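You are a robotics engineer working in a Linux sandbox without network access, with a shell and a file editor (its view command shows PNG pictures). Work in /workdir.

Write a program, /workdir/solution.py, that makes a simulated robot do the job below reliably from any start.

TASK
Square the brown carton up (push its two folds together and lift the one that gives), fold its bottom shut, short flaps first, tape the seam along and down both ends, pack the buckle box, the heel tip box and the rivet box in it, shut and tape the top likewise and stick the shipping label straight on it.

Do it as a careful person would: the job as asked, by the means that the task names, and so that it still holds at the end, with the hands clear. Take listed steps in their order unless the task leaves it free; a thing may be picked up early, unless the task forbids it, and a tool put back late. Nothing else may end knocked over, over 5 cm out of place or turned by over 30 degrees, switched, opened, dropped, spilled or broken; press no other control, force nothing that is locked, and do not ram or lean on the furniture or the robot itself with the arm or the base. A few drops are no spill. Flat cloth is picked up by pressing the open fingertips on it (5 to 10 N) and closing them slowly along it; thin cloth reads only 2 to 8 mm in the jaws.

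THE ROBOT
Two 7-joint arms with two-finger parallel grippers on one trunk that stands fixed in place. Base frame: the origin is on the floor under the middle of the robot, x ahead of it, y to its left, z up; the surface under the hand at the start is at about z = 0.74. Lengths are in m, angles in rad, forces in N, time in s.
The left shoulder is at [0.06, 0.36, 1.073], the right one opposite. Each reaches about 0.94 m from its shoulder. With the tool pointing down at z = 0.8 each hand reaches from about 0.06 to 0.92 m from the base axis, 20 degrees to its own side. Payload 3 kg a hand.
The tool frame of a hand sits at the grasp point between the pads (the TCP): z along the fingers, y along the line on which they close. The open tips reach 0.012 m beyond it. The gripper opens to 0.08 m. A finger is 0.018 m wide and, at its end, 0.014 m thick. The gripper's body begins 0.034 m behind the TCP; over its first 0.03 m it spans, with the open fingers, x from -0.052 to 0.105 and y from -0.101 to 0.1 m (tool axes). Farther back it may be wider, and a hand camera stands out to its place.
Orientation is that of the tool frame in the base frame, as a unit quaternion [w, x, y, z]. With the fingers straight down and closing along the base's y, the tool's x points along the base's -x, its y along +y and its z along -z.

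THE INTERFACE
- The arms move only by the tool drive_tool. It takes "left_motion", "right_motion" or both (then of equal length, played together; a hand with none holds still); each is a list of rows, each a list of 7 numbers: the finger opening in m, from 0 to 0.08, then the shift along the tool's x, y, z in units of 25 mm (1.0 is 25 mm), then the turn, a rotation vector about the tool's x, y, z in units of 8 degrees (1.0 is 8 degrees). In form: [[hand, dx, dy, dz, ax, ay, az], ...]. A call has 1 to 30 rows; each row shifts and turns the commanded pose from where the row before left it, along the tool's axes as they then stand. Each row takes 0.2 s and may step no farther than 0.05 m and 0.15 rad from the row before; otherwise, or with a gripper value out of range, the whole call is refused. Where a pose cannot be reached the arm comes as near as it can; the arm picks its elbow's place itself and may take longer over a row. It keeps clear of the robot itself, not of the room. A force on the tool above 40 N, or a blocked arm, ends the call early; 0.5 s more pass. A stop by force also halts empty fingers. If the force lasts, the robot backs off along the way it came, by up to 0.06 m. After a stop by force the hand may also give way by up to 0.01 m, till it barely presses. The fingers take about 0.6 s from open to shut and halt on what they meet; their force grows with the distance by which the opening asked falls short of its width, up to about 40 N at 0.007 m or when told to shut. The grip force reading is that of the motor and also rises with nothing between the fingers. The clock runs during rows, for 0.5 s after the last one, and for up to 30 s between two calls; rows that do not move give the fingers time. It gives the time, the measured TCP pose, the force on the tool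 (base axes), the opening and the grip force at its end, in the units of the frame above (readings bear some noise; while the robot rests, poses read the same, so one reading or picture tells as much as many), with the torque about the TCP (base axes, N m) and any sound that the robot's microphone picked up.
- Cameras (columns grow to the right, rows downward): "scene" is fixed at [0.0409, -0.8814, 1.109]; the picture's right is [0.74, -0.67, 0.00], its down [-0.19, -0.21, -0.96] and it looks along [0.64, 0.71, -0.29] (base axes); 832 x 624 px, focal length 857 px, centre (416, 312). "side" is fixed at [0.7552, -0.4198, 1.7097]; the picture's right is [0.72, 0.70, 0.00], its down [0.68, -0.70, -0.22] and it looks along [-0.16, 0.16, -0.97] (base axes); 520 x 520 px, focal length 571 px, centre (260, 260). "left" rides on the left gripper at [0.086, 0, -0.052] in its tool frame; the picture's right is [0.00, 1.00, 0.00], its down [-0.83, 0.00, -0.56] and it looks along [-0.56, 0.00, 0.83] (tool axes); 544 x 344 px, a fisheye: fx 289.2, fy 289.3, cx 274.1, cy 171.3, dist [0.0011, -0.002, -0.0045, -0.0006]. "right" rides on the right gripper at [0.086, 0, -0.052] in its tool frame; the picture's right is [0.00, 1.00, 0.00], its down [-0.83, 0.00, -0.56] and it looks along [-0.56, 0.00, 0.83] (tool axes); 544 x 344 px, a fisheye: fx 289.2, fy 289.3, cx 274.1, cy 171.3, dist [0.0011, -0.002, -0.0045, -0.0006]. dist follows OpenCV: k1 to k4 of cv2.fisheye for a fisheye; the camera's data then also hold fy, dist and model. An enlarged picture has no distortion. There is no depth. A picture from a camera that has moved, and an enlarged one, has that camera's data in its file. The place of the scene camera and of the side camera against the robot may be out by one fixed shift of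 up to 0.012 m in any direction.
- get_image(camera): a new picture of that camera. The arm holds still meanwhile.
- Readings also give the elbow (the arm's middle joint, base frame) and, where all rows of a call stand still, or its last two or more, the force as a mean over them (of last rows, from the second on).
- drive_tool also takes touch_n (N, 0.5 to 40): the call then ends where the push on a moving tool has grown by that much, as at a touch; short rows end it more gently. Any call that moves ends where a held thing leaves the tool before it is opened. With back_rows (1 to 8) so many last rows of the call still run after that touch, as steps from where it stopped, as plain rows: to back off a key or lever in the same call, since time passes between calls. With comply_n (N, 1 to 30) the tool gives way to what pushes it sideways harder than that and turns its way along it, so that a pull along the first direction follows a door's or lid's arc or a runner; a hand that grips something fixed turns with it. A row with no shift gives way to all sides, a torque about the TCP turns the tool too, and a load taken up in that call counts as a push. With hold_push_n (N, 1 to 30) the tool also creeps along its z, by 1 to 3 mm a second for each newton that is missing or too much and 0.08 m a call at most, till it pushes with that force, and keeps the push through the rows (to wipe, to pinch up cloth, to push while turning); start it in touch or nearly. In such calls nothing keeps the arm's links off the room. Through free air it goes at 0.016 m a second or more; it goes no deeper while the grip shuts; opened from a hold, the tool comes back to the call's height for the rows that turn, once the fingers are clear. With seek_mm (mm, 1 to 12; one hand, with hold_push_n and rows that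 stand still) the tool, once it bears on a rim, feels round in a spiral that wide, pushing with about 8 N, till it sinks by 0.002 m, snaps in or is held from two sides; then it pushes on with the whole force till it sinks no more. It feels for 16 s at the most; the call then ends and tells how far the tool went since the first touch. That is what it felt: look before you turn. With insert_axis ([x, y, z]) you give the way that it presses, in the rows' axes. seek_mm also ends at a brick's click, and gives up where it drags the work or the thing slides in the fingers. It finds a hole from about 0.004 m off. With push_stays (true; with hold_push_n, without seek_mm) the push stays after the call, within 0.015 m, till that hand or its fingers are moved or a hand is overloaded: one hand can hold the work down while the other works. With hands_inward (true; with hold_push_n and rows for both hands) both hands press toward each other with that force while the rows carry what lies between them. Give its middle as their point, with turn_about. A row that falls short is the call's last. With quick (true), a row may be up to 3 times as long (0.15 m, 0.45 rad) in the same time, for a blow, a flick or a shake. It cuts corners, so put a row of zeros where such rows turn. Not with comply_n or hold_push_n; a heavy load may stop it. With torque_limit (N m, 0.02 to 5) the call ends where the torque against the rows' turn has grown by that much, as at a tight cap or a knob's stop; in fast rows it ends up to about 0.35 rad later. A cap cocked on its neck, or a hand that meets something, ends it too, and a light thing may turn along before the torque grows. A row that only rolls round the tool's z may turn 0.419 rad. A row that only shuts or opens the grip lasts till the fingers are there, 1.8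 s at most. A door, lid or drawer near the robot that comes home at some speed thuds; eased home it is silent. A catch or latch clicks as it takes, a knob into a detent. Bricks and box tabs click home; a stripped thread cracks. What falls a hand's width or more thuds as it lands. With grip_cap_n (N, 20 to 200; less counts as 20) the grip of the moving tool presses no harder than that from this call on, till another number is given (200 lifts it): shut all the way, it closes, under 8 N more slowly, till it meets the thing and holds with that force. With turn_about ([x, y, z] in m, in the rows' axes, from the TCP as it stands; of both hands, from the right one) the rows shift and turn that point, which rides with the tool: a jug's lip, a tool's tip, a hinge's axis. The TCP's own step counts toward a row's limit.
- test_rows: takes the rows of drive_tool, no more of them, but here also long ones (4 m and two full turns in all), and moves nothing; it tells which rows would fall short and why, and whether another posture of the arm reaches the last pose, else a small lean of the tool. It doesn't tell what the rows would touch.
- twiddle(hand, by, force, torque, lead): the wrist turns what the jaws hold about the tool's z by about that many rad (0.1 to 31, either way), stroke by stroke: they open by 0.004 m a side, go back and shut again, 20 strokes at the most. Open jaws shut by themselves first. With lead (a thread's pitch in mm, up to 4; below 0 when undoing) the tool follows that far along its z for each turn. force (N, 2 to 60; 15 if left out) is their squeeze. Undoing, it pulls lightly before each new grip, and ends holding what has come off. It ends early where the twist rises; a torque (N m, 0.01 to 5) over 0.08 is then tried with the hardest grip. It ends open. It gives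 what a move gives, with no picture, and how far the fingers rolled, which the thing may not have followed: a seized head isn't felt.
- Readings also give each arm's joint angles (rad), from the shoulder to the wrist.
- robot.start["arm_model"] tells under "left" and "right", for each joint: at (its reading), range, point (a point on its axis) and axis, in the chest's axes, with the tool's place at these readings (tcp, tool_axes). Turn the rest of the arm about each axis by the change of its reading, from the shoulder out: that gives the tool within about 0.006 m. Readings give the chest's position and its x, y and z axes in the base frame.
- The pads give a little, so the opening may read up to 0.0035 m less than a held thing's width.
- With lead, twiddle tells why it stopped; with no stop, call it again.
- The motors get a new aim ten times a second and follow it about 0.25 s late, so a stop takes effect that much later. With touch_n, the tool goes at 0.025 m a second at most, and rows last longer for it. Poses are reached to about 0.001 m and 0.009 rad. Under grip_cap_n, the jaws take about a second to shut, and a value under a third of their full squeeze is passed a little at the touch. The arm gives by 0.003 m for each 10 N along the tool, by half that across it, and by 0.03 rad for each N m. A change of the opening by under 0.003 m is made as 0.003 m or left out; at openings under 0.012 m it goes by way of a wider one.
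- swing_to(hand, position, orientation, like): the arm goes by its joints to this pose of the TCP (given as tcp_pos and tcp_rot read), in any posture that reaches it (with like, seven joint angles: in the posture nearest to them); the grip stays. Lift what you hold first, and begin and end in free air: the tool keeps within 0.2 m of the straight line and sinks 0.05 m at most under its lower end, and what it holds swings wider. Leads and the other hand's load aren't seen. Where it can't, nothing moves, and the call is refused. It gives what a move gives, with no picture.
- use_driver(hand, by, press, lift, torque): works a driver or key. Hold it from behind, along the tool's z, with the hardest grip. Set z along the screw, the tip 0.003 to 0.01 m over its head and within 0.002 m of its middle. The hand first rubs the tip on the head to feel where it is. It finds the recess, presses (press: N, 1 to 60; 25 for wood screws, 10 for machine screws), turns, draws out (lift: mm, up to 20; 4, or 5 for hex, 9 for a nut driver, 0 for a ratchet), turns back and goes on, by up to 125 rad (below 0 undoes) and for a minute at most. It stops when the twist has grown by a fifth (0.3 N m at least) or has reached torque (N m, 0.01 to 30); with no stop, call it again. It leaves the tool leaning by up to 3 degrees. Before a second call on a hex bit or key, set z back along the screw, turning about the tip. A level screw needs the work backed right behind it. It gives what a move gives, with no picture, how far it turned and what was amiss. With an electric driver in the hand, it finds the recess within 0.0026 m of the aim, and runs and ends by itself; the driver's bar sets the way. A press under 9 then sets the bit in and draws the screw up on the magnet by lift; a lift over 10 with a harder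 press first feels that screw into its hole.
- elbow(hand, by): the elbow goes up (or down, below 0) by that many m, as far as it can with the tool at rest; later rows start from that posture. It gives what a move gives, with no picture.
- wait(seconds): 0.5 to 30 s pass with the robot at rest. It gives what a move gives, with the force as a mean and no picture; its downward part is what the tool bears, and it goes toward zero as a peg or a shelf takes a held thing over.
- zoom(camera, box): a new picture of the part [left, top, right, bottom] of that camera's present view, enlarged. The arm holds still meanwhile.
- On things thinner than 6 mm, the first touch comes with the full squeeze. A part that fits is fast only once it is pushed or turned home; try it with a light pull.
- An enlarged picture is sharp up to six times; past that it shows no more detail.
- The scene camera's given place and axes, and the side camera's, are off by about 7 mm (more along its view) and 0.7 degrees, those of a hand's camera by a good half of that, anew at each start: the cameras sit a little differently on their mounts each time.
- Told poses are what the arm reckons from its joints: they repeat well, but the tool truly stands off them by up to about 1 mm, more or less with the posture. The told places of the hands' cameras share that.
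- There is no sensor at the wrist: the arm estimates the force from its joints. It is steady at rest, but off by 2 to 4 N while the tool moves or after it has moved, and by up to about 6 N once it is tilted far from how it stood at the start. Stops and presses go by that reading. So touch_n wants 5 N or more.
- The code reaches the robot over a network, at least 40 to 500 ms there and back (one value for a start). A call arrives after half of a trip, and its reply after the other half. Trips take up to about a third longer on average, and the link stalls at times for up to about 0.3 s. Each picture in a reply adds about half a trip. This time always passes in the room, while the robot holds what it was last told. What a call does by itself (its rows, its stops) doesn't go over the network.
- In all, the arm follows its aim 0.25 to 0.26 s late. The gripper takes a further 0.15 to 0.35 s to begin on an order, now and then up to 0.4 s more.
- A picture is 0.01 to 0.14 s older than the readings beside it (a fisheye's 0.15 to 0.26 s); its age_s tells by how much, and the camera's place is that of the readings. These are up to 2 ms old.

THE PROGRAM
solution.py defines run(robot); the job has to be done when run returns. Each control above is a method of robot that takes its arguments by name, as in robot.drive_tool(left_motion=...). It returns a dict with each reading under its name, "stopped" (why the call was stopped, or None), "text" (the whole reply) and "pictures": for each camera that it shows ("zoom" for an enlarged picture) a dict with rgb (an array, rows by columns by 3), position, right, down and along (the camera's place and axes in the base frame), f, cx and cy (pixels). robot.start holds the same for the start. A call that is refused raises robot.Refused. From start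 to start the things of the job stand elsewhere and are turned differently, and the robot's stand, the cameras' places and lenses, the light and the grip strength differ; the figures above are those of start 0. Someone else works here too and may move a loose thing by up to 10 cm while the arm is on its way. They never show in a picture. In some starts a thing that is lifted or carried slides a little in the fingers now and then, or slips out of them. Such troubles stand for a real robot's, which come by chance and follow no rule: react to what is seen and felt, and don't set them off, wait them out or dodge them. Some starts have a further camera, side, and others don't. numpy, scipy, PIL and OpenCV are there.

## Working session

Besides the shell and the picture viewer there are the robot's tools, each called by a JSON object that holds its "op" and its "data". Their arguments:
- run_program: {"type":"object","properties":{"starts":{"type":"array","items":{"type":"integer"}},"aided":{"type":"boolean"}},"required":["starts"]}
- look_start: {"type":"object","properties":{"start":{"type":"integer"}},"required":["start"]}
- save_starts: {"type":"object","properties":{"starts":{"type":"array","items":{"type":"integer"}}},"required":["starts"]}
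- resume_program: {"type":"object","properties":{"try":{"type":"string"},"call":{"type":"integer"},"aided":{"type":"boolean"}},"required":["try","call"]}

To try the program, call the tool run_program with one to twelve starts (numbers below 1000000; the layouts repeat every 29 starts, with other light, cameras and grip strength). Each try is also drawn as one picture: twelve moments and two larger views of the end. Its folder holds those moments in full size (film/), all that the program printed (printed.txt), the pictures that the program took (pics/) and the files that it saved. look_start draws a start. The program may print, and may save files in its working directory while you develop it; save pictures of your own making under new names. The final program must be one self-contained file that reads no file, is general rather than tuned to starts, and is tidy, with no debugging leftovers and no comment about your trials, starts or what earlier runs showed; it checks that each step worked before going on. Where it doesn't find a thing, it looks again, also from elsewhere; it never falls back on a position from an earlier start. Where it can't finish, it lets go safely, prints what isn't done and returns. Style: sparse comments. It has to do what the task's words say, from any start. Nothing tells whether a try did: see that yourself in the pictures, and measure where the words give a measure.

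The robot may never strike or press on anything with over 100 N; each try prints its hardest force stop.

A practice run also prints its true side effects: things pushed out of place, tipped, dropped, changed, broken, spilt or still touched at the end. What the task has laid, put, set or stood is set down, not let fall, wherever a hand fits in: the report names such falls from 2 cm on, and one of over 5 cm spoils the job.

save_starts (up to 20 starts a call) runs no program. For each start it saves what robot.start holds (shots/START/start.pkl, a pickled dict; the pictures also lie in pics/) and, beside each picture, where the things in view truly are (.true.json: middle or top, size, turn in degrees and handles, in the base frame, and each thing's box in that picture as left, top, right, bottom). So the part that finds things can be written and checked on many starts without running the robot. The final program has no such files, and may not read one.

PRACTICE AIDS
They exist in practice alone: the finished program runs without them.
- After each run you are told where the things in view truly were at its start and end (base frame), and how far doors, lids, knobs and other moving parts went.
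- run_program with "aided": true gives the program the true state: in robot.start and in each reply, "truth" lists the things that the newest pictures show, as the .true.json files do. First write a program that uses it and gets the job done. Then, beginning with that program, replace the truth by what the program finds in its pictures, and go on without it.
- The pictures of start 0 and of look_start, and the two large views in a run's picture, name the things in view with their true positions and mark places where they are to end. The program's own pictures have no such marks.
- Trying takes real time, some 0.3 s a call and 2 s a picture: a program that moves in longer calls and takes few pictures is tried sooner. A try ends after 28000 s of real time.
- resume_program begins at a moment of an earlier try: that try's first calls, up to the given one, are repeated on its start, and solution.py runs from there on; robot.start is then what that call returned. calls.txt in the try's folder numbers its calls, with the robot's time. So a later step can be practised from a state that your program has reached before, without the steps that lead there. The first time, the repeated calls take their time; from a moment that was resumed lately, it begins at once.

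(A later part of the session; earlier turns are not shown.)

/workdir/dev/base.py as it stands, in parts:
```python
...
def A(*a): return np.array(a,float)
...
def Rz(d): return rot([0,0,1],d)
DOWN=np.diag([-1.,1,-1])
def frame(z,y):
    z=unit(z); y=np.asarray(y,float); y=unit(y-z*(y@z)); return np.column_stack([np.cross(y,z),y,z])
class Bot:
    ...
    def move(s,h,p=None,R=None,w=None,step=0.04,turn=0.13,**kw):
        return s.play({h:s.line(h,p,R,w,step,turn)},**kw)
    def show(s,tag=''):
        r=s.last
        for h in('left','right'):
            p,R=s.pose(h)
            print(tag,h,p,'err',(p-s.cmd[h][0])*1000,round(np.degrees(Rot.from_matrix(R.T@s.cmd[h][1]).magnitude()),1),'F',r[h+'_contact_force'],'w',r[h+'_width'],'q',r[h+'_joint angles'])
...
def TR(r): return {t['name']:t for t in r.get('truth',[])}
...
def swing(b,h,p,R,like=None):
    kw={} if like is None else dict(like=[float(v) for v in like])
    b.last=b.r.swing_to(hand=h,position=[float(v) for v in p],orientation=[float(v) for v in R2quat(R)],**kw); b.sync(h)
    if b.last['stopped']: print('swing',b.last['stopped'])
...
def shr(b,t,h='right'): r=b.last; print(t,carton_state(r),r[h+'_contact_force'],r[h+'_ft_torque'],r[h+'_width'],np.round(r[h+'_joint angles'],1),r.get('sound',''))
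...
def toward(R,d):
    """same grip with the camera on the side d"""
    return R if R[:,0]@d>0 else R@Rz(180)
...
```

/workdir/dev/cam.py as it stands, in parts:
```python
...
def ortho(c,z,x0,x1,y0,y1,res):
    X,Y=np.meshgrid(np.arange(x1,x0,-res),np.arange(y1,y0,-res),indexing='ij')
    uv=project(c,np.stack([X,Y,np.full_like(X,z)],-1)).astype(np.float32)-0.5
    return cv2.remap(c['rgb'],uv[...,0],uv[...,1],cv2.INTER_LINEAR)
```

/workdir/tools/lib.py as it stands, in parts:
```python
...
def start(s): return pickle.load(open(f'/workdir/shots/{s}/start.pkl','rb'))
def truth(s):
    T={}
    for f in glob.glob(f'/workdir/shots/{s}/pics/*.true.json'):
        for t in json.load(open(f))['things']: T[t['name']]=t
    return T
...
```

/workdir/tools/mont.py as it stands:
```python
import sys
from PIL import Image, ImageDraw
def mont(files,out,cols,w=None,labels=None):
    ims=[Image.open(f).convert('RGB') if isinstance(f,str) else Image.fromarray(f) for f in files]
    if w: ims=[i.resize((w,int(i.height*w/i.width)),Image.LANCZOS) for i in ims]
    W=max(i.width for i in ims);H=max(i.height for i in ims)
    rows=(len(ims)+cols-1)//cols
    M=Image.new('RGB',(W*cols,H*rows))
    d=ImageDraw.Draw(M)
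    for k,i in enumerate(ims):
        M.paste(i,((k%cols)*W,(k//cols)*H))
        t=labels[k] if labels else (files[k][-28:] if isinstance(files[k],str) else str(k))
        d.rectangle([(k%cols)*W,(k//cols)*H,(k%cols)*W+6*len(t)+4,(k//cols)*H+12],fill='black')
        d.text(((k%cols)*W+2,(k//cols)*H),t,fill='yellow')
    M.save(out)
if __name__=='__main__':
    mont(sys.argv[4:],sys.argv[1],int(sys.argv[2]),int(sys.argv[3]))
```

```bash
cd /workdir; cat dev/base.py dev/cam.py; echo ------; cat dev/e1.py; echo -----; tail -30 runs/037_start0/calls.txt
```

```text
import numpy as np, cv2, time, pickle
from scipy.spatial.transform import Rotation as Rot
np.set_printoptions(precision=4, suppress=True, linewidth=200)
def A(*a): return np.array(a,float)
def unit(v): v=np.asarray(v,float); return v/np.linalg.norm(v)
def quat2R(q): return Rot.from_quat([q[1],q[2],q[3],q[0]]).as_matrix()
def R2quat(R): q=Rot.from_matrix(R).as_quat(); return [q[3],q[0],q[1],q[2]]
def rot(axis,deg): return Rot.from_rotvec(unit(axis)*np.radians(deg)).as_matrix()
def Rz(d): return rot([0,0,1],d)
DOWN=np.diag([-1.,1,-1])
def frame(z,y):
    z=unit(z); y=np.asarray(y,float); y=unit(y-z*(y@z)); return np.column_stack([np.cross(y,z),y,z])
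class Bot:
    def __init__(s,robot):
        s.r=robot; s.last=robot.start; s.cmd={}; s.w={}
        for h in('left','right'):
            s.sync(h); s.w[h]=min(0.08,s.last[h+'_width'])
    def pose(s,h): return np.array(s.last[h+'_tcp_pos']),quat2R(s.last[h+'_tcp_rot'])
    def sync(s,h): s.cmd[h]=s.pose(h)
    def rows(s,h,path):
        p,R=s.cmd[h]; out=[]
        for q,Q,w in path:
            d=R.T@(q-p)/0.025; a=Rot.from_matrix(R.T@Q).as_rotvec()/np.radians(8)
            out.append([float(w),*map(float,d),*map(float,a)]); p,R=q,Q
        return out
    def line(s,h,p,R=None,w=None,step=0.04,turn=0.13,n=None):
        p0,R0=s.cmd[h]; p=p0 if p is None else np.asarray(p,float); R=R0 if R is None else R; w=s.w[h] if w is None else w
        rv=Rot.from_matrix(R0.T@R).as_rotvec()
        n=n or max(1,int(np.ceil(max(np.linalg.norm(p-p0)/step,np.linalg.norm(rv)/turn))))
        return [(p0+(p-p0)*k/n,R0@Rot.from_rotvec(rv*k/n).as_matrix(),w) for k in range(1,n+1)]
    def play(s,paths,**kw):
        n=max(len(p) for p in paths.values())
        paths={h:p+[p[-1]]*(n-len(p)) for h,p in paths.items()}
        for i in range(0,n,30):
            r=s.r.drive_tool(**{h+'_motion':s.rows(h,p[i:i+30]) for h,p in paths.items()},**kw)
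            s.last=r
            for h,p in paths.items():
                q=p[i:i+30][-1]; s.cmd[h]=(q[0],q[1]); s.w[h]=q[2]
            if r['stopped']:
                print('STOP',r['stopped'][:90])
                for h in paths: s.sync(h)
                break
            for h in paths:
                p,R=s.pose(h); e=np.linalg.norm(p-s.cmd[h][0]); a=Rot.from_matrix(R.T@s.cmd[h][1]).magnitude()
                if e>0.02 or a>0.15:
                    s.show('SHORT'); raise RuntimeError(f'{h} fell short {e:.3f} {a:.2f} '+r['text'][:300])
        return r
    def move(s,h,p=None,R=None,w=None,step=0.04,turn=0.13,**kw):
        return s.play({h:s.line(h,p,R,w,step,turn)},**kw)
    def show(s,tag=''):
        r=s.last
        for h in('left','right'):
            p,R=s.pose(h)
            print(tag,h,p,'err',(p-s.cmd[h][0])*1000,round(np.degrees(Rot.from_matrix(R.T@s.cmd[h][1]).magnitude()),1),'F',r[h+'_contact_force'],'w',r[h+'_width'],'q',r[h+'_joint angles'])
CAMP=A(0.086,0,-0.052); CAMA=unit([-0.56,0,0.83])
def look_pose(target,dist,az,el):
    """tool pose whose camera looks at target; az = heading of the view, el = its pitch below level"""
    d=A(np.cos(np.radians(el))*np.cos(np.radians(az)),np.cos(np.radians(el))*np.sin(np.radians(az)),-np.sin(np.radians(el)))
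    R=Rz(az)@rot([0,1,0],-(55.9-el))@DOWN
    return np.asarray(target)-d*dist-R@CAMP,R
def TR(r): return {t['name']:t for t in r.get('truth',[])}
def carton_state(r):
    T=TR(r); s=''
    if 'brown carton' in T:
        c=T['brown carton']; s+=f"C{c['centre']} yaw{c['yaw']} tilt{c['tilt']} "
    for n in [n for n in('right wall','left wall') if 'brown carton '+n in T][:1]:
        if 'brown carton '+n in T: s+=f"{n[0]}w{T['brown carton '+n]['now']:.1f} "
    for e in('bottom','top'):
        s+='| '+e[0].upper()+': '
        for n in('left','right','front','back'):
            k=f'brown carton {n} {e} flap'
            if k in T: s+=f"{n[0]}{T[k]['now']:.1f} "
    return s
def st(b,tag=''):
    r=b.last
    print(tag,f"t{r['clock']}",carton_state(r),' L',np.round(b.pose('left')[0],4),r['left_contact_force'],' R',np.round(b.pose('right')[0],4),r['right_contact_force'],r.get('sound',''))
def st2(b,tag=''):
    r=b.last
    print(tag,carton_state(r),' FL',r['left_contact_force'],' FR',r['right_contact_force'],r.get('sound',''))
ROLLER=A(0.1405,-0.0505,0)
def gun_R(d,alpha):
    """gun axes for travel direction d on top, handle alpha deg up from d"""
    d=unit(d); k=A(0,0,1); a=np.radians(alpha); x=-d*np.cos(a)-k*np.sin(a); z=np.cross(k,d)
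    return np.column_stack([x,np.cross(z,x),z])
def gun_truth(b):
    g=TR(b.last).get('red tape gun')
    if g:
        p,R=b.pose('right'); print('   gun',g['centre'],g['yaw'],g['tilt'],'in tool',R.T@(A(*g['centre'])-p),R.T@(A(*g['handles'][0])-p),'w',b.last['right_width'],b.last['right_grasp_force'],b.last['right_ft_torque'],b.last['right_contact_force'])
def zoom_at(robot,cam,P,half,c=None):
    c=c or robot.start['pictures'].get(cam) or CAMS[cam]
    u,v=project(c,P); h=half*c['f']/np.linalg.norm(np.asarray(P)-c['position']); H,W=c['rgb'].shape[:2]
    hv=h*H/W
    return robot.zoom(camera=cam,box=[int(max(0,u-h)),int(max(0,v-hv)),int(min(W,u+h)),int(min(H,v+hv))])
EDGE=A(-0.009,0,0.012); UP=A(0,0,1)
def wall_pose(P,n,lean,up=UP):
    """fingertip edges at P on a face with outward normal n; hand leans away, camera outward"""
    l=np.radians(lean); z=-up*np.cos(l)-n*np.sin(l); x=n*np.cos(l)-up*np.sin(l)
    R=np.column_stack([x,np.cross(z,x),z]); return P-R@EDGE,R
def swing(b,h,p,R,like=None):
    kw={} if like is None else dict(like=[float(v) for v in like])
    b.last=b.r.swing_to(hand=h,position=[float(v) for v in p],orientation=[float(v) for v in R2quat(R)],**kw); b.sync(h)
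    if b.last['stopped']: print('swing',b.last['stopped'])
def dump(r,key='brown'):
    for k,v in TR(r).items():
        if key in k: print(k,{a:v[a] for a in v if a in('centre','yaw','tilt','axis','pivot','now')})
def both(b,P,step=0.04,turn=0.13,**kw):
    n=max(len(b.line(h,*P[h],step=step,turn=turn)) for h in P)
    return b.play({h:b.line(h,*P[h],n=n) for h in P},**kw)
def shr(b,t,h='right'): r=b.last; print(t,carton_state(r),r[h+'_contact_force'],r[h+'_ft_torque'],r[h+'_width'],np.round(r[h+'_joint angles'],1),r.get('sound',''))
def flap_pose(H,o,th,r=0.055,lean=45,off=0.0,w=0.06):
    t=np.radians(th); f=UP*np.cos(t)-o*np.sin(t); m=o*np.cos(t)+UP*np.sin(t)
    p,R=wall_pose(H+f*r+m*(0.002+off),o,lean)
    return p+m*0.018*max(0,-R[:,0]@m),R,w
def sh2(b,t): r=b.last; print(t,carton_state(r),r['left_contact_force'],r['right_contact_force'],r.get('sound',''))
def box_frame(r):
    c=TR(r)['brown carton']; e=Rz(c['yaw'])[:,0]; n=np.cross(UP,e); return A(*c['centre'][:2],0)+n*0.077,e,n
def toward(R,d):
    """same grip with the camera on the side d"""
    return R if R[:,0]@d>0 else R@Rz(180)
def short_pose(c,o,side,th,off=0.0):
    r=np.interp(th,[60,100],[0.055,0.04]); l=np.radians(np.interp(th,[100,150],[45,30])); t=np.radians(th)
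    f=UP*np.cos(t)-o*np.sin(t); m=o*np.cos(t)+UP*np.sin(t)
    z=-UP*np.cos(l)-o*np.sin(l); R=toward(frame(z,o),side); y=R[:,1]*np.sign(R[:,1]@o)
    ext=max(-(z*0.012+y*0.014)@m,-(z*0.012-y*0.014)@m,-(-z*0.022+y*0.026)@m)
    return c+UP*0.908+o*0.107+f*r+m*(0.002+ext+off)+side*0.025,R,0.0
GRIP=A(-0.047,-0.0176,0.0)
def gpose(P,d,al):
    Q=gun_R(d,al); return P+Q@(GRIP-ROLLER),Q@DOWN,0.0
def roller(b):
    p,R=b.pose('right'); return p+R@DOWN@(ROLLER-GRIP)
def shg(b,t):
    r=b.last; print(t,roller(b),'R',r['right_contact_force'],r['right_ft_torque'],'L',r['left_contact_force'],carton_state(r),r.get('sound',''),[(k,v) for k,v in TR(r).items() if 'tape' in k and 'gun' not in k])
def hold_pose(c,e,n,th,x=-0.06,r=0.06,down=0.0):
    t=np.radians(th); w=2*(0.077-r*np.sin(t))
    return c+e*x+UP*(0.912+r*np.cos(t)+0.002+0.012-down),toward(frame(-UP,n),-e),float(np.clip(w,0,0.08))
def project(c,P):
    P=np.asarray(P,float); d=P-np.asarray(c['position'])
    x,y,z=d@np.asarray(c['right']),d@np.asarray(c['down']),d@np.asarray(c['along'])
    if c.get('model')=='fisheye':
        r=np.maximum(np.hypot(x,y),1e-9); t=np.arctan2(r,z); k=c['dist']; t2=t*t
        s=t*(1+t2*(k[0]+t2*(k[1]+t2*(k[2]+t2*k[3]))))/r
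        s=np.where(t<1.45,s,1e6)
        return np.stack([c['cx']+c['f']*s*x,c['cy']+c['fy']*s*y],-1)
    z=np.where(z>1e-3,z,1e-9)
    return np.stack([c['cx']+c['f']*x/z,c['cy']+c['f']*y/z],-1)
def ray(c,uv):
    uv=np.asarray(uv,float); x=(uv[...,0]-c['cx'])/c['f']; y=(uv[...,1]-c['cy'])/c.get('fy',c['f']); z=np.ones_like(x)
    if c.get('model')=='fisheye':
        r=np.maximum(np.hypot(x,y),1e-9); t=r.copy(); k=c['dist']
        for _ in range(8):
            t2=t*t; t=r/(1+t2*(k[0]+t2*(k[1]+t2*(k[2]+t2*k[3]))))
        x,y,z=x/r*np.sin(t),y/r*np.sin(t),np.cos(t)
    d=x[...,None]*np.asarray(c['right'])+y[...,None]*np.asarray(c['down'])+z[...,None]*np.asarray(c['along'])
    return d/np.linalg.norm(d,axis=-1,keepdims=True)
def on_z(c,uv,z):
    d=ray(c,uv); o=np.asarray(c['position']); return o+d*((z-o[2])/d[...,2])[...,None]
def ortho(c,z,x0,x1,y0,y1,res):
    X,Y=np.meshgrid(np.arange(x1,x0,-res),np.arange(y1,y0,-res),indexing='ij')
    uv=project(c,np.stack([X,Y,np.full_like(X,z)],-1)).astype(np.float32)-0.5
    return cv2.remap(c['rgb'],uv[...,0],uv[...,1],cv2.INTER_LINEAR)
------
def run(robot):
    b=Bot(robot); b.w['left']=0.04; b.w['right']=0.04
    def sh(t): sh2(b,t)
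    X,Y=A(1,0,0),A(0,1,0)
    b.move('right',b.cmd['right'][0]-Y*0.08+UP*0.05); swing(b,'right',A(0.45,-0.55,1.05),DOWN,[0,-0.3,0,2.4,0,1,0])
    C=A(0.557,-0.262,0.8485); g=A(-0.096,0,0.1065); R0=toward(frame(X,UP),Y)
    b.move('left',b.cmd['left'][0]+Y*0.06+UP*0.06)
    swing(b,'left',C+g-X*0.03+Y*0.2+UP*0.05,R0,[0.7,0.5,0.6,2.1,-2,1.6,0.9]); b.show(); sh('swung')
    b.move('left',C+g-X*0.045+Y*0.2); b.move('left',C+g-X*0.045); b.move('left',C+g,step=0.01); sh('at')
    b.move('left',w=0.0,grip_cap_n=30); b.move('left'); sh('pinch')
    b.move('left',C+g+UP*0.02,step=0.005); sh('lift')
    rv=Rot.from_matrix(DOWN@R0.T).as_rotvec(); C1=A(0.53,-0.25,0.92); C0=C+UP*0.07
    b.move('left',C0+g,step=0.015)
    for k0 in(0,10,20):
        b.play({'left':[(C0+(C1-C0)*k/30+Rot.from_rotvec(rv*k/30).as_matrix()@g,Rot.from_rotvec(rv*k/30).as_matrix()@R0,0.0) for k in range(k0+1,k0+11)]}); sh(k0)
    robot.get_image(camera='scene')
    Q=DOWN@R0.T; C2=A(0.53,-0.25,0.74+0.05)
    b.move('left',C2+Q@g+UP*0.025,step=0.015); sh('near'); b.move('left',C2+Q@g,step=0.004); sh('down')
    b.move('left',w=0.03); b.move('left',b.cmd['left'][0]+UP*0.1); sh('up')
    r=robot.get_image(camera='side'); dump(r,'top flap'); dump(r,'inside'); dump(r,'wall')
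    B=TR(r)['buckle box']; Rb=toward(frame(-UP,Rz(B['yaw'])[:,1]),-Y); p=A(*B['centre'][:2],0.782)
    b.move('left',p+UP*0.22,Rb,0.08); b.move('left',p+UP*0.03); b.move('left',p,step=0.01); b.move('left',w=0.0,grip_cap_n=25); b.move('left'); shr(b,'grip','left')
    b.move('left',p+UP*0.2,step=0.025); shr(b,'lifted','left')
    b.move('left',A(0.53,-0.25,0.98)); b.move('left',A(0.53,-0.25,0.89),step=0.015); shr(b,'in','left')
    robot.get_image(camera='scene')
    b.move('left',w=0.075); shr(b,'drop','left'); b.move('left',A(0.53,-0.2,1.05)); print(b.last['text'][-300:])
    robot.get_image(camera='side')
-----
267 535.4 s drive_tool
268 535.7 s get_image
269 536.0 s get_image
270 537.5 s drive_tool
271 541.0 s swing_to
272 542.4 s drive_tool
273 548.5 s swing_to
274 549.6 s drive_tool
275 551.4 s drive_tool
276 553.1 s drive_tool
277 555.2 s drive_tool
278 556.2 s drive_tool
279 557.9 s drive_tool
280 559.6 s drive_tool
281 562.4 s drive_tool
282 565.2 s drive_tool
283 568.0 s drive_tool
284 568.2 s get_image
285 570.5 s drive_tool
286 572.7 s drive_tool
287 574.4 s drive_tool
288 575.8 s drive_tool
289 576.0 s get_image
290 582.3 s drive_tool
291 584.1 s drive_tool
292 585.6 s drive_tool
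293 587.7 s drive_tool
294 588.7 s drive_tool
295 591.0 s drive_tool
296 593.3 s drive_tool
```

View /workdir/start0/pics/000_scene.png

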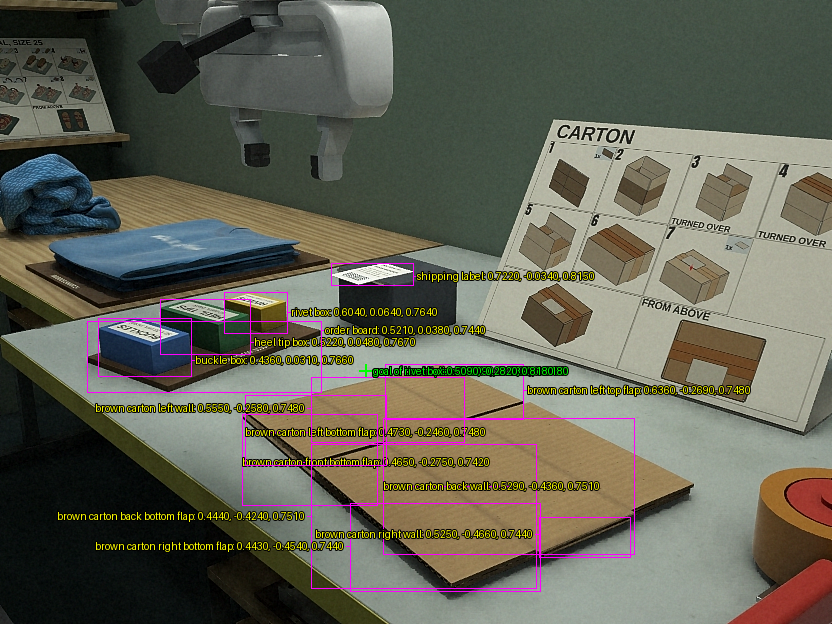

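```bash
cd /workdir; cat tools/lib.py tools/v.sh dev/kin.py; ls runs/037_start0 runs/037_start0/pics; cat runs/037_start0/printed.txt | cut -c1-260
```

```text
import json,glob,sys,os
from PIL import Image
exec(open('/workdir/dev/base.py').read()); exec(open('/workdir/dev/cam.py').read())
sys.path.insert(0,'/workdir/tools')
from mont import mont
def loadpic(f):
    f=f.replace('.png','').replace('.json',''); c=json.load(open(f+'.json'))
    c={k:(np.array(v) if isinstance(v,list) else v) for k,v in c.items()}
    c['rgb']=np.array(Image.open(f+'.png').convert('RGB')); return c
def start(s): return pickle.load(open(f'/workdir/shots/{s}/start.pkl','rb'))
def truth(s):
    T={}
    for f in glob.glob(f'/workdir/shots/{s}/pics/*.true.json'):
        for t in json.load(open(f))['things']: T[t['name']]=t
    return T
def lastrun(k=-1): return sorted(glob.glob('/workdir/runs/*'),key=lambda f:int(os.path.basename(f).split('_')[0]))[k]
exec(open('/workdir/dev/kin.py').read())
def margin(arm,q): return np.minimum(q-arm.lim[:,0],arm.lim[:,1]-q)
def follow(arm,path,q,pull=0.02):
    out=[]
    for p,R in path:
        q,e=arm.ik(p,R,q,iters=12,pull=pull,margin=0.02); out.append((q,e))
    return out
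def best(arm,path,n=12,seed=0):
    rng=np.random.default_rng(seed); res=[]
    for k in range(n):
        q=arm.at if k==0 else rng.uniform(arm.lim[:,0]*0.7,arm.lim[:,1]*0.7)
        q,e=arm.ik(*path[0],q,iters=80,pull=0.05)
        if e>3e-3: continue
        o=follow(arm,path,q); res.append((max(e for q,e in o),min(margin(arm,q).min() for q,e in o),o[0][0],o[-1][0],min(arm.fk(q)[2][3][2] for q,e in o)))
    return sorted(res,key=lambda r:(r[0]>2e-3,-r[1]))
def interp(a,b,n):
    rv=Rot.from_matrix(a[1].T@b[1]).as_rotvec()
    return [(a[0]+(b[0]-a[0])*k/n,a[1]@Rot.from_rotvec(rv*k/n).as_matrix()) for k in range(1,n+1)]
#!/bin/bash
# v.sh cols width [run] : montage of all pictures the last run took itself
R=${3:-$(ls -d /workdir/runs/* | sort -V | tail -1)}
python3 /workdir/tools/mont.py /workdir/v/m.png $1 $2 $(ls $R/pics/*.png | grep -v /000_ | ${SEL:-cat})
class Arm:
    def __init__(s,model,chest=A(0,0,1.073)):
        s.at=A(*model['at']); s.lim=np.array(model['range']); s.pt=np.array(model['point'])+chest; s.ax=np.array([unit(a) for a in model['axis']])
        s.tcp=A(*model['tcp'])+chest; u,_,v=np.linalg.svd(np.array(model['tool_axes']).T); s.R=u@v
        s.K=[np.array([[0,-a[2],a[1]],[a[2],0,-a[0]],[-a[1],a[0],0]]) for a in s.ax]; s.KK=[k@k for k in s.K]
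    def fk(s,q):
        R=np.eye(3); t=np.zeros(3); P=[];X=[]
        for i in range(7):
            P.append(R@s.pt[i]+t); X.append(R@s.ax[i]); d=q[i]-s.at[i]
            Q=np.eye(3)+np.sin(d)*s.K[i]+(1-np.cos(d))*s.KK[i]
            t=t+R@(s.pt[i]-Q@s.pt[i]); R=R@Q
        return R@s.tcp+t,R@s.R,np.array(P),np.array(X)
    def ik(s,p,R,q,iters=60,margin=0.05,pull=0.0):
        q=np.array(q,float); mid=s.lim.mean(1)
        for _ in range(iters):
            a,Q,P,X=s.fk(q); e=np.r_[p-a,0.3*Rot.from_matrix(R@Q.T).as_rotvec()]
            if np.linalg.norm(e)<3e-4 and not pull: break
            J=np.vstack([np.cross(X,a-P).T,0.3*X.T]); Ji=J.T@np.linalg.inv(J@J.T+4e-4*np.eye(6))
            d=Ji@e
            if pull:
                u=(q-mid)/(0.5*(s.lim[:,1]-s.lim[:,0])); d+=(np.eye(7)-Ji@J)@(-pull*u**5)
            d*=min(1,0.3/max(np.abs(d).max(),1e-9))
            q=np.clip(q+d,s.lim[:,0]+margin,s.lim[:,1]-margin)
        return q,np.linalg.norm(e)
runs/037_start0:
calls.txt
film
film.png
pics
printed.txt
solution.py

runs/037_start0/pics:
331_side.json
331_side.png
348_scene.json
348_scene.png
353_side.json
353_side.png
 left [ 0.4308 -0.062   1.005 ] err [0. 0. 0.] 0.0 F [3.0, 0.6, -0.8] w 0.0403 q [0.915, 0.202, 0.253, 2.4, -1.948, 1.403, 1.049]
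 right [ 0.4499 -0.5498  1.05  ] err [0.2 0.2 0.1] 0.3 F [-0.3, 0.8, 0.4] w 0.0399 q [-0.148, -0.333, -0.291, 2.47, -0.117, 0.995, -0.361]
swung C[0.562, -0.338, 0.848] yaw91.0 tilt90 lw89.8 | B: l89.7 f89.8 b89.8 | T: l-0.0 r0.1 f0.8 b0.3  [3.0, 0.6, -0.8] [-0.3, 0.8, 0.4] 
at C[0.562, -0.338, 0.848] yaw91.0 tilt90 lw89.8 | B: l89.7 r89.7 f89.8 b89.8 | T: l-0.0 r0.1 f0.8 b0.3  [3.0, 0.2, 0.6] [0.0, -0.3, 0.4] 
pinch C[0.562, -0.338, 0.848] yaw92.0 tilt90 lw89.8 | B: l89.7 r89.7 f89.8 b89.8 | T: l0.2 r0.1 f0.8 b0.3  [3.2, 0.1, 0.6] [-0.1, -0.2, 0.4] 
lift C[0.559, -0.339, 0.867] yaw179.0 tilt90 rw89.8 | B: l89.7 r89.7 f89.8 b89.8 | T: l0.8 r0.1 f0.8 b0.3  [2.6, 0.2, -2.2] [-0.1, -0.2, 0.5] 
0 C[0.586, -0.322, 0.939] yaw-124.0 tilt106 lw89.8 | B: l89.7 r89.7 f89.8 b89.8 | T: l0.1 r0.1 f0.8 b0.3  [3.0, 0.5, -0.7] [-0.6, 0.0, -0.1] 
10 C[0.609, -0.284, 0.935] yaw-108.0 tilt106 rw89.8 | B: l89.7 r89.7 f89.8 b89.8 | T: l-2.9 r0.1 f0.8 b0.3  [3.1, 2.1, -1.2] [0.2, 0.7, -0.8] 
20 C[0.607, -0.246, 0.906] yaw-90.0 tilt88 rw89.8 | B: l89.7 r89.7 f89.8 b89.8 | T: l-5.0 r0.1 f0.8 b0.3  [0.5, 1.5, -1.2] [-0.4, 0.8, -0.3] 
near C[0.608, -0.245, 0.801] yaw-90.0 tilt88 lw89.8 | B: l89.7 r89.7 f89.8 b89.8 | T: l-5.2 r0.1 f0.8 b0.3  [0.4, 2.0, -2.4] [-0.3, 0.2, -0.1] 
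down C[0.608, -0.251, 0.79] yaw-90.0 tilt89 lw89.8 | B: l89.7 r89.7 f89.8 b89.8 | T: l0.0 r0.1 f0.8 b0.3  [-0.8, 2.8, 5.2] [-0.2, 0.3, -0.1] 
up C[0.607, -0.251, 0.79] yaw-90.0 tilt90 rw89.8 | B: l89.7 f89.8 b89.8 | T: l0.0 r0.1 f0.8 b0.3  [1.3, 2.0, -0.1] [0.2, 0.1, -0.3] 
brown carton left top flap {'centre': [0.53, -0.144, 0.873], 'axis': [1.0, 0.0, 0.0], 'pivot': [0.531, -0.144, 0.834], 'now': 0.0}
brown carton front top flap {'centre': [0.607, -0.251, 0.877], 'axis': [0.0, -1.0, 0.0], 'pivot': [0.607, -0.251, 0.839], 'now': 0.8}
brown carton back top flap {'centre': [0.454, -0.251, 0.876], 'axis': [0.0, 1.0, 0.0], 'pivot': [0.453, -0.251, 0.838], 'now': 0.3}
brown carton right top flap {'centre': [0.53, -0.358, 0.873], 'axis': [-1.0, 0.0, 0.0], 'pivot': [0.53, -0.358, 0.834], 'now': 0.1}
brown carton inside {'yaw': -90.0}
brown carton left wall {'centre': [0.531, -0.144, 0.79], 'axis': [0.0, 0.0, -1.0], 'pivot': [0.456, -0.146, 0.79], 'now': 89.8}
brown carton back wall {'centre': [0.454, -0.251, 0.79], 'axis': [0.0, 0.0, -1.0], 'pivot': [0.455, -0.356, 0.79], 'now': 90.2}
brown carton right wall {'centre': [0.53, -0.358, 0.79], 'axis': [0.0, 0.0, -1.0], 'pivot': [0.605, -0.356, 0.79], 'now': 89.8}
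grip C[0.607, -0.251, 0.79] yaw-90.0 tilt90 rw89.8 | B: l89.7 f89.8 b89.8 | T: l0.0 r0.1 b0.3  [0.8, 1.6, 0.2] [-0.16, 0.14, 0.09] 0.0511 [ 2.   1.2 -1.2  2.2  1.5  1.1  1.6] 
lifted C[0.607, -0.251, 0.79] yaw-90.0 tilt90 rw89.8 | B: l89.7 | T: l0.0 r0.1 f0.8 b0.3  [0.4, 1.4, -3.0] [-0.08, 0.04, -0.21] 0.0511 [ 2.2  1.1 -1.7  2.3  1.1  1.4  1.7] 
SHORT left [ 0.5078 -0.1841  0.9791] err [-22.2  65.9  -0.9] 0.3 F [0.5, 2.4, -3.0] w 0.0511 q [1.716, 1.545, -1.799, 1.401, 1.583, 1.805, 2.077]
SHORT right [ 0.4497 -0.5502  1.05  ] err [ 0.  -0.2  0.1] 0.3 F [-0.2, -0.5, 0.1] w 0.0399 q [-0.148, -0.333, -0.291, 2.47, -0.117, 0.995, -0.361]
Traceback (most recent call last):
  File "solution.py", line 184, in run
    b.move('left',A(0.53,-0.25,0.98)); b.move('left',A(0.53,-0.25,0.89),step=0.015); shr(b,'in','left')
    ~~~~~~^^^^^^^^^^^^^^^^^^^^^^^^^^^
  File "solution.py", line 49, in move
    return s.play({h:s.line(h,p,R,w,step,turn)},**kw)
           ~~~~~~^^^^^^^^^^^^^^^^^^^^^^^^^^^^^^^^^^^^
  File "solution.py", line 46, in play
    s.show('SHORT'); raise RuntimeError(f'{h} fell short {e:.3f} {a:.2f} '+r['text'][:300])
                     ^^^^^^^^^^^^^^^^^^^^^^^^^^^^^^^^^^^^^^^^^^^^^^^^^^^^^^^^^^^^^^^^^^^^^^
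RuntimeError: left fell short 0.070 0.00 clock: 593.3
left_tcp_pos: [0.5078, -0.1841, 0.9791]
left_tcp_rot: [0.0, 0.772, -0.635, -0.002]
left_contact_force: [0.5, 2.4, -3.0]
left_ft_torque: [-0.16, 0.18, -0.01]
left_width: 0.0511
left_grasp_force: 22.5
left_joint angles: [1.716, 1.545, -1.799, 1.401, 1.583, 1.805, 2.077]
left_elbow: [0.093
```

```bash
cd /workdir; cat > dev/e1.py <<'EOF'
def run(robot):
    b=Bot(robot); b.w['left']=0.03; b.w['right']=0.04
    X,Y=A(1,0,0),A(0,1,0)
    b.move('left',A(0.5,0.05,1.08))
    swing(b,'left',A(0.5,0.1,1.05),DOWN,[0.0,0.1,0.0,2.0,0,1.1,0]); b.show()
    r=robot.get_image(camera='side'); T=TR(r)
    for name,dy in(('buckle box',0.0),):
        B=T[name]; print(B); Rb=toward(frame(-UP,Rz(B['yaw'])[:,1]),-X+0.3*Y); p=A(*B['centre'][:2],0.780)
        b.move('left',p+UP*0.22,Rb,0.08); b.move('left',p+UP*0.03); b.move('left',p,step=0.01); b.move('left',w=0.0,grip_cap_n=20); b.move('left'); shr(b,'grip','left')
        b.move('left',p+UP*0.2,step=0.025); shr(b,'lifted','left')
        b.move('left',A(0.53,-0.25+dy,0.98),DOWN); b.move('left',A(0.53,-0.25+dy,0.885),step=0.015); shr(b,'in','left')
        robot.get_image(camera='scene')
        b.move('left',w=0.075); shr(b,'drop','left'); b.move('left',A(0.53,-0.2,1.05)); print(b.last['text'][-300:])
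    robot.get_image(camera='left')
EOF
cat dev/base.py dev/cam.py dev/e1.py > solution.py
```

```text
(no output)
```

{"op": "resume_program", "data": {"try": "037_start0", "call": 289, "aided": true}}

```text
start 0: the program ran to its end; ended at 601 s after 15 calls; force stops 0; side effects: none; picture: runs/038_start0/film.png
truly, at the start (base frame, m): brown carton middle [0.55, -0.288, 0.742], turned -98.0 degrees; buckle box middle [0.436, 0.031, 0.766], turned 101.0 degrees; brown carton inside top [0.509, -0.282, 0.818], turned -98.0 degrees; heel tip box middle [0.522, 0.048, 0.767], turned 101.0 degrees; rivet box middle [0.604, 0.064, 0.764], turned 101.0 degrees; shipping label middle [0.722, -0.034, 0.815], turned -91.0 degrees; brown carton front bottom flap middle [0.465, -0.275, 0.742], turned to 0.0 degrees (shut 90.0, open 0.0); brown carton left bottom flap middle [0.473, -0.246, 0.748], turned to 0.0 degrees (shut 90.0, open 0.0); brown carton back bottom flap middle [0.444, -0.424, 0.751], turned to 0.0 degrees (shut 90.0, open 0.0); brown carton right bottom flap middle [0.443, -0.454, 0.744], turned to -0.0 degrees (shut 90.0, open 0.0); brown carton left wall middle [0.555, -0.258, 0.748], turned to 2.0 degrees (shut 90.0, open 0.0); brown carton back wall middle [0.529, -0.436, 0.751], turned to 178.0 degrees (shut 90.0, open 0.0); brown carton right wall middle [0.525, -0.466, 0.744], turned to 2.0 degrees (shut 90.0, open 0.0); order board middle [0.521, 0.038, 0.744], turned 11.0 degrees; brown carton left top flap middle [0.636, -0.269, 0.748], turned to 0.0 degrees (shut 90.0, open 0.0); brown carton front top flap middle [0.636, -0.3, 0.742], turned to 0.0 degrees (shut 90.0, open 0.0)
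truly, at the end (base frame, m): brown carton middle [0.608, -0.251, 0.79], turned -90.0 degrees; buckle box middle [0.53, -0.25, 0.762], turned 180.0 degrees; brown carton inside top [0.531, -0.251, 0.748], turned -90.0 degrees; heel tip box middle [0.522, 0.048, 0.767], turned 101.0 degrees; rivet box middle [0.604, 0.064, 0.764], turned 101.0 degrees; shipping label middle [0.722, -0.034, 0.815], turned -91.0 degrees; brown carton left top flap middle [0.531, -0.144, 0.872], turned to 0.0 degrees (shut 90.0, open 0.0); brown carton front top flap middle [0.607, -0.251, 0.876], turned to 0.8 degrees (shut 90.0, open 0.0); brown carton back top flap middle [0.454, -0.251, 0.876], turned to 0.3 degrees (shut 90.0, open 0.0); brown carton right top flap middle [0.53, -0.358, 0.872], turned to 0.1 degrees (shut 90.0, open 0.0); brown carton left wall middle [0.531, -0.144, 0.79], turned to 89.8 degrees (shut 90.0, open 0.0); brown carton back wall middle [0.454, -0.251, 0.79], turned to 90.2 degrees (shut 90.0, open 0.0); brown carton right wall middle [0.53, -0.358, 0.79], turned to 89.8 degrees (shut 90.0, open 0.0); brown carton left bottom flap middle [0.531, -0.182, 0.746], turned to 89.7 degrees (shut 90.0, open 0.0); brown carton front bottom flap middle [0.57, -0.251, 0.742], turned to 89.9 degrees (shut 90.0, open 0.0); brown carton back bottom flap middle [0.492, -0.251, 0.742], turned to 89.9 degrees (shut 90.0, open 0.0)
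truly, parts that move: brown carton front bottom flap turns from 90 (shut) to 0 (open) degrees: 0 at the start, 0 to 89.9 on the way, 89.9 at the end; brown carton left bottom flap turns from 90 (shut) to 0 (open) degrees: 0 at the start, 0 to 89.7 on the way, 89.7 at the end; brown carton back bottom flap turns from 90 (shut) to 0 (open) degrees: 0 at the start, 0 to 89.9 on the way, 89.9 at the end; brown carton right bottom flap turns from 90 (shut) to 0 (open) degrees: -0 at the start, -0 to 89.7 on the way, 89.7 at the end; brown carton left wall turns from 90 (shut) to 0 (open) degrees: 2 at the start, 2 to 89.8 on the way, 89.8 at the end; brown carton back wall turns from 90 (shut) to 0 (open) degrees: 178 at the start, 90.2 to 178 on the way, 90.2 at the end; brown carton right wall turns from 90 (shut) to 0 (open) degrees: 2 at the start, 2 to 89.8 on the way, 89.8 at the end; brown carton left top flap turns from 90 (shut) to 0 (open) degrees: 0 at the start, -5.2 to 0.8 on the way, 0 at the end
 left [0.4999 0.1001 1.0504] err [0. 0. 0.] 0.0 F [1.1, 0.9, -0.4] w 0.0304 q [0.01, -0.099, 0.513, 2.227, 0.054, 1.0, 0.49]
 right [ 0.4498 -0.55    1.0502] err [-0.1 -0.1  0.2] 0.0 F [-0.1, -0.5, 0.5] w 0.0399 q [-0.148, -0.333, -0.291, 2.47, -0.117, 0.995, -0.361]
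{'name': 'buckle box', 'centre': [0.436, 0.031, 0.766], 'size': [0.1, 0.052, 0.036], 'yaw': 101.0, 'tilt': 0, 'foot_top_z': [0.748, 0.784]}
grip C[0.607, -0.251, 0.79] yaw-90.0 tilt90 rw89.8 | B: l89.7 f89.8 b89.8 | T: l0.0 r0.1 b0.3  [0.3, 1.4, -0.6] [-0.19, 0.14, -0.15] 0.0514 [ 0.3  0.5  0.3  2.4 -0.4  0.4 -0.4] 
lifted C[0.607, -0.251, 0.79] yaw-90.0 tilt90 rw89.8 | B: l89.7 | T: l0.0 r0.1 f0.8 b0.3  [2.1, 2.1, -3.1] [-0.22, 0.26, -0.01] 0.0514 [ 0.2 -0.   0.6  2.3  0.   0.8 -0.7] 
in C[0.607, -0.251, 0.79] yaw-90.0 tilt90 rw89.8 | B: l89.7 f89.8 b89.8 | T: l0.0 r0.1 f0.8 b0.3  [0.4, 2.3, -2.9] [-0.32, 0.07, -0.05] 0.0514 [ 0.7  1.   0.3  1.1 -0.3  1.1  1. ] 
drop C[0.608, -0.251, 0.79] yaw-90.0 tilt90 rw89.8 | B: l89.7 f89.9 b89.9 | T: l0.0 r0.1 f0.8 b0.3  [0.9, 2.4, -0.9] [-0.26, 0.12, -0.12] 0.0752 [ 0.7  1.   0.3  1.1 -0.3  1.1  1. ] 
, -0.333, -0.291, 2.47, -0.117, 0.995, -0.361]
right_elbow: [0.028, -0.379, 1.3972]
left joints allow a turn about the tool's z of: [4.887, -1.222]
chest position: [0.0001, 0.0, 1.0729]
chest axes: [[1.0, 0.0, -0.0001], [0.0, 1.0, 0.0001], [0.0001, -0.0001, 1.0]]
stops so far: 7, the hardest at 56 N
```

```bash
cd /workdir
cat > tools/lay.py <<'EOF'
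exec(open('/workdir/tools/lib.py').read())
T=truth(0)
for k,v in T.items():
    if 'flap' not in k and 'wall' not in k: print(k,{a:v[a] for a in v if a not in('name',)})
print(start(0).keys())
EOF
python3 tools/lay.py | cut -c1-250
```

```text
brown carton {'centre': [0.55, -0.288, 0.742], 'size': [0.21, 0.096, 0.004], 'yaw': -98.0, 'tilt': 0, 'foot_top_z': [0.74, 0.743], 'box': [38, 30, 140, 119]}
buckle box {'centre': [0.436, 0.031, 0.766], 'size': [0.1, 0.052, 0.036], 'yaw': 101.0, 'tilt': 0, 'foot_top_z': [0.748, 0.784], 'box': [221, -55, 322, 3]}
brown carton inside {'top': [0.509, -0.282, 0.818], 'size': [0.198, 0.138], 'yaw': -98.0}
heel tip box {'centre': [0.522, 0.048, 0.767], 'size': [0.11, 0.048, 0.038], 'yaw': 101.0, 'tilt': 0, 'foot_top_z': [0.748, 0.786], 'box': [236, 14, 337, 72]}
rivet box {'centre': [0.604, 0.064, 0.764], 'size': [0.07, 0.045, 0.032], 'yaw': 101.0, 'tilt': 0, 'foot_top_z': [0.748, 0.78], 'box': [269, 77, 326, 125]}
shipping label {'centre': [0.722, -0.034, 0.815], 'size': [0.06, 0.09, 0.0], 'yaw': -91.0, 'tilt': 0, 'foot_top_z': [0.814, 0.816], 'box': [204, 166, 250, 218]}
order board {'centre': [0.521, 0.038, 0.744], 'size': [0.24, 0.15, 0.008], 'yaw': 11.0, 'tilt': 0, 'foot_top_z': [0.74, 0.748], 'box': [186, -57, 344, 130]}
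dict_keys(['stopped', 'text', 'clock', 'left_tcp_pos', 'left_tcp_rot', 'left_contact_force', 'left_ft_torque', 'left_width', 'left_grasp_force', 'left_joint angles', 'left_elbow', 'right_tcp_pos', 'right_tcp_rot', 'right_contact_force', 'right_ft_tor
```

```bash
cd /workdir; cat > tools/lay.py <<'EOF'
exec(open('/workdir/tools/lib.py').read())
ims=[]
def rect(im,c,size,yaw,col,f):
    R=Rz(yaw)[:2,:2]; P=np.array([[1,1],[1,-1],[-1,-1],[-1,1]])*np.array(size[:2])/2@R.T+np.array(c[:2])
    cv2.polylines(im,[np.round(f(P)).astype(np.int32)],True,col,1)
for s in range(29):
    S=start(s); T=truth(s); c=S['pictures'].get('side') or S['pictures']['scene']
    res=0.004; x0,x1,y0,y1=0.25,1.1,-0.9,0.5
    im=ortho(S['pictures']['scene'],0.74,x0,x1,y0,y1,res).copy()
    if 'side' in S['pictures']:
        o=ortho(c,0.74,x0,x1,y0,y1,res); m=o.sum(2)>0; im[m]=o[m]
    f=lambda P: np.stack([(y1-P[...,1])/res,(x1-P[...,0])/res],-1)
    line=f'{s:2d} '
    for k,col in(('order board',(255,0,0)),('shipping label',(0,0,255)),('red tape gun',(255,0,255))):
        if k in T: t=T[k]; rect(im,t['centre'],t['size'],t['yaw'],col,f); line+=f"{k[:5]} {t['centre'][0]:.2f},{t['centre'][1]:.2f},{t['yaw']:.0f} | "
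    t=T['brown carton']; cc=A(*t['centre'])+Rz(t['yaw'])[:,0]*0.075; rect(im,cc,(0.36,0.246),t['yaw'],(0,255,0),f)
    line+=f"flat {cc[0]:.2f},{cc[1]:.2f},{t['yaw']:.0f} cams {list(S['pictures'])} L{S['left_tcp_pos']} R{S['right_tcp_pos']}"
    cv2.putText(im,str(s),(3,14),0,0.5,(255,255,0),1); ims.append(im); print(line)
while len(ims)%5: ims.append(ims[0]*0)
Image.fromarray(np.vstack([np.hstack(ims[i:i+5]) for i in range(0,len(ims),5)])).save('/workdir/v/m.png')
EOF
python3 tools/lay.py | cut -c1-250
```

```text
 0 order 0.52,0.04,11 | shipp 0.72,-0.03,-91 | flat 0.54,-0.36,-98 cams ['scene', 'right', 'left', 'side'] L[0.5507, 0.032, 1.0861] R[0.4085, -0.3222, 1.0164]
 1 order 0.50,0.06,53 | shipp 0.68,0.03,-88 | flat 0.52,-0.30,-100 cams ['scene', 'right', 'left', 'side'] L[0.5642, 0.1399, 1.0025] R[0.5495, -0.2881, 1.0801]
 2 order 0.53,0.01,116 | shipp 0.73,-0.06,-76 | flat 0.57,-0.41,-131 cams ['scene', 'right', 'left', 'side'] L[0.4807, 0.0659, 1.0042] R[0.4498, -0.4105, 1.0798]
 3 order 0.55,0.05,-125 | shipp 0.73,-0.00,-101 | flat 0.58,-0.30,-106 cams ['scene', 'right', 'left', 'side'] L[0.4057, 0.0636, 1.0755] R[0.4483, -0.3046, 0.9958]
 4 order 0.45,0.14,-63 | shipp 0.63,0.05,-84 | flat 0.51,-0.27,-84 cams ['scene', 'right', 'left', 'side'] L[0.5332, 0.1517, 1.0568] R[0.4625, -0.2829, 1.0314]
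 5 order 0.58,0.21,98 | shipp 0.73,0.12,-101 | flat 0.55,-0.23,-97 cams ['scene', 'right', 'left', 'side'] L[0.6053, 0.1917, 1.0438] R[0.6111, -0.2556, 1.0008]
 6 order 0.55,0.14,33 | shipp 0.74,0.03,-97 | flat 0.62,-0.31,-72 cams ['scene', 'right', 'left', 'side'] L[0.5283, 0.1449, 1.0066] R[0.4411, -0.2706, 1.0274]
 7 order 0.53,0.28,180 | shipp 0.70,0.14,-83 | flat 0.56,-0.12,-70 cams ['scene', 'right', 'left', 'side'] L[0.4342, 0.301, 1.0295] R[0.594, -0.1728, 0.9895]
 8 order 0.47,0.02,-73 | shipp 0.65,-0.06,-92 | flat 0.52,-0.40,-98 cams ['scene', 'right', 'left', 'side'] L[0.57, -0.0062, 1.0363] R[0.4864, -0.397, 1.0271]
 9 order 0.64,0.19,131 | shipp 0.83,0.17,-102 | flat 0.69,-0.21,-86 cams ['scene', 'right', 'left', 'side'] L[0.528, 0.1842, 1.0243] R[0.6037, -0.2201, 1.0104]
10 order 0.51,0.06,100 | shipp 0.68,-0.01,-90 | flat 0.55,-0.33,-90 cams ['scene', 'right', 'left', 'side'] L[0.5787, 0.1563, 0.9846] R[0.413, -0.3587, 1.0314]
11 order 0.62,0.13,157 | shipp 0.82,-0.00,-73 | flat 0.64,-0.30,-112 cams ['scene', 'right', 'left', 'side'] L[0.566, 0.1554, 1.0501] R[0.4843, -0.3286, 1.0411]
12 order 0.56,0.10,-67 | shipp 0.75,0.01,-91 | flat 0.56,-0.32,-87 cams ['scene', 'right', 'left', 'side'] L[0.6597, 0.21, 1.0469] R[0.4864, -0.3058, 1.0623]
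13 order 0.47,0.02,-106 | shipp 0.68,-0.03,-96 | red t 0.55,-0.61,4 | flat 0.55,-0.36,-83 cams ['scene', 'right', 'left', 'side'] L[0.4093, 0.0362, 1.0771] R[0.3913, -0.3777, 1.0538]
14 order 0.57,0.20,4 | shipp 0.81,0.08,-104 | flat 0.64,-0.22,-70 cams ['scene', 'right', 'left', 'side'] L[0.5447, 0.2447, 1.0344] R[0.5256, -0.267, 0.9854]
15 shipp 0.71,0.11,-102 | flat 0.57,-0.24,-16 cams ['scene', 'right', 'left', 'side'] L[0.5625, 0.1851, 1.0497] R[0.516, -0.3097, 0.9992]
16 order 0.52,0.19,-129 | shipp 0.70,0.16,-91 | flat 0.61,-0.19,-79 cams ['scene', 'right', 'left', 'side'] L[0.4693, 0.2398, 1.0492] R[0.5835, -0.2104, 1.0482]
17 order 0.61,0.17,-102 | shipp 0.77,0.08,-87 | flat 0.63,-0.19,-70 cams ['scene', 'right', 'left', 'side'] L[0.6028, 0.2886, 0.9801] R[0.5112, -0.2212, 1.0427]
18 order 0.51,0.12,71 | shipp 0.69,0.06,-94 | flat 0.55,-0.30,-58 cams ['scene', 'right', 'left', 'side'] L[0.4812, 0.0642, 1.0109] R[0.4449, -0.3456, 1.0746]
19 order 0.63,0.14,73 | shipp 0.80,0.04,-85 | flat 0.70,-0.25,-80 cams ['scene', 'right', 'left', 'side'] L[0.5473, 0.1523, 1.0418] R[0.5733, -0.2939, 1.0056]
20 order 0.54,0.07,140 | shipp 0.73,-0.11,-104 | flat 0.57,-0.31,-82 cams ['scene', 'right', 'left', 'side'] L[0.571, 0.1278, 1.0129] R[0.4921, -0.3082, 0.985]
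21 order 0.60,-0.03,-98 | shipp 0.78,-0.05,-105 | flat 0.65,-0.41,-71 cams ['scene', 'right', 'left', 'side'] L[0.525, 0.0321, 1.0263] R[0.4518, -0.4328, 1.0583]
22 order 0.62,0.06,102 | shipp 0.81,0.05,-80 | flat 0.65,-0.32,-101 cams ['scene', 'right', 'left', 'side'] L[0.5452, 0.0769, 0.9773] R[0.4952, -0.2533, 1.0814]
23 order 0.50,-0.02,-158 | shipp 0.69,-0.01,-89 | red t 0.56,-0.65,14 | flat 0.55,-0.33,-86 cams ['scene', 'right', 'left', 'side'] L[0.5659, 0.1148, 1.0445] R[0.4877, -0.43, 1.051]
24 order 0.62,0.10,79 | shipp 0.78,-0.02,-112 | flat 0.69,-0.36,-56 cams ['scene', 'right', 'left', 'side'] L[0.4087, 0.042, 1.0552] R[0.4465, -0.3134, 0.9946]
25 order 0.54,0.11,7 | shipp 0.73,0.08,-77 | red t 0.60,-0.54,-18 | flat 0.60,-0.24,-57 cams ['scene', 'right', 'left', 'side'] L[0.5191, 0.1617, 1.0361] R[0.4725, -0.3233, 1.0134]Traceback (most recent call last):
  File "/workdir/tools/lay.py", line 16, in <module>
    t=T['brown carton']; cc=A(*t['centre'])+Rz(t['yaw'])[:,0]*0.075; rect(im,cc,(0.36,0.246),t['yaw'],(0,255,0),f)
      ~^^^^^^^^^^^^^^^^
KeyError: 'brown carton'
```

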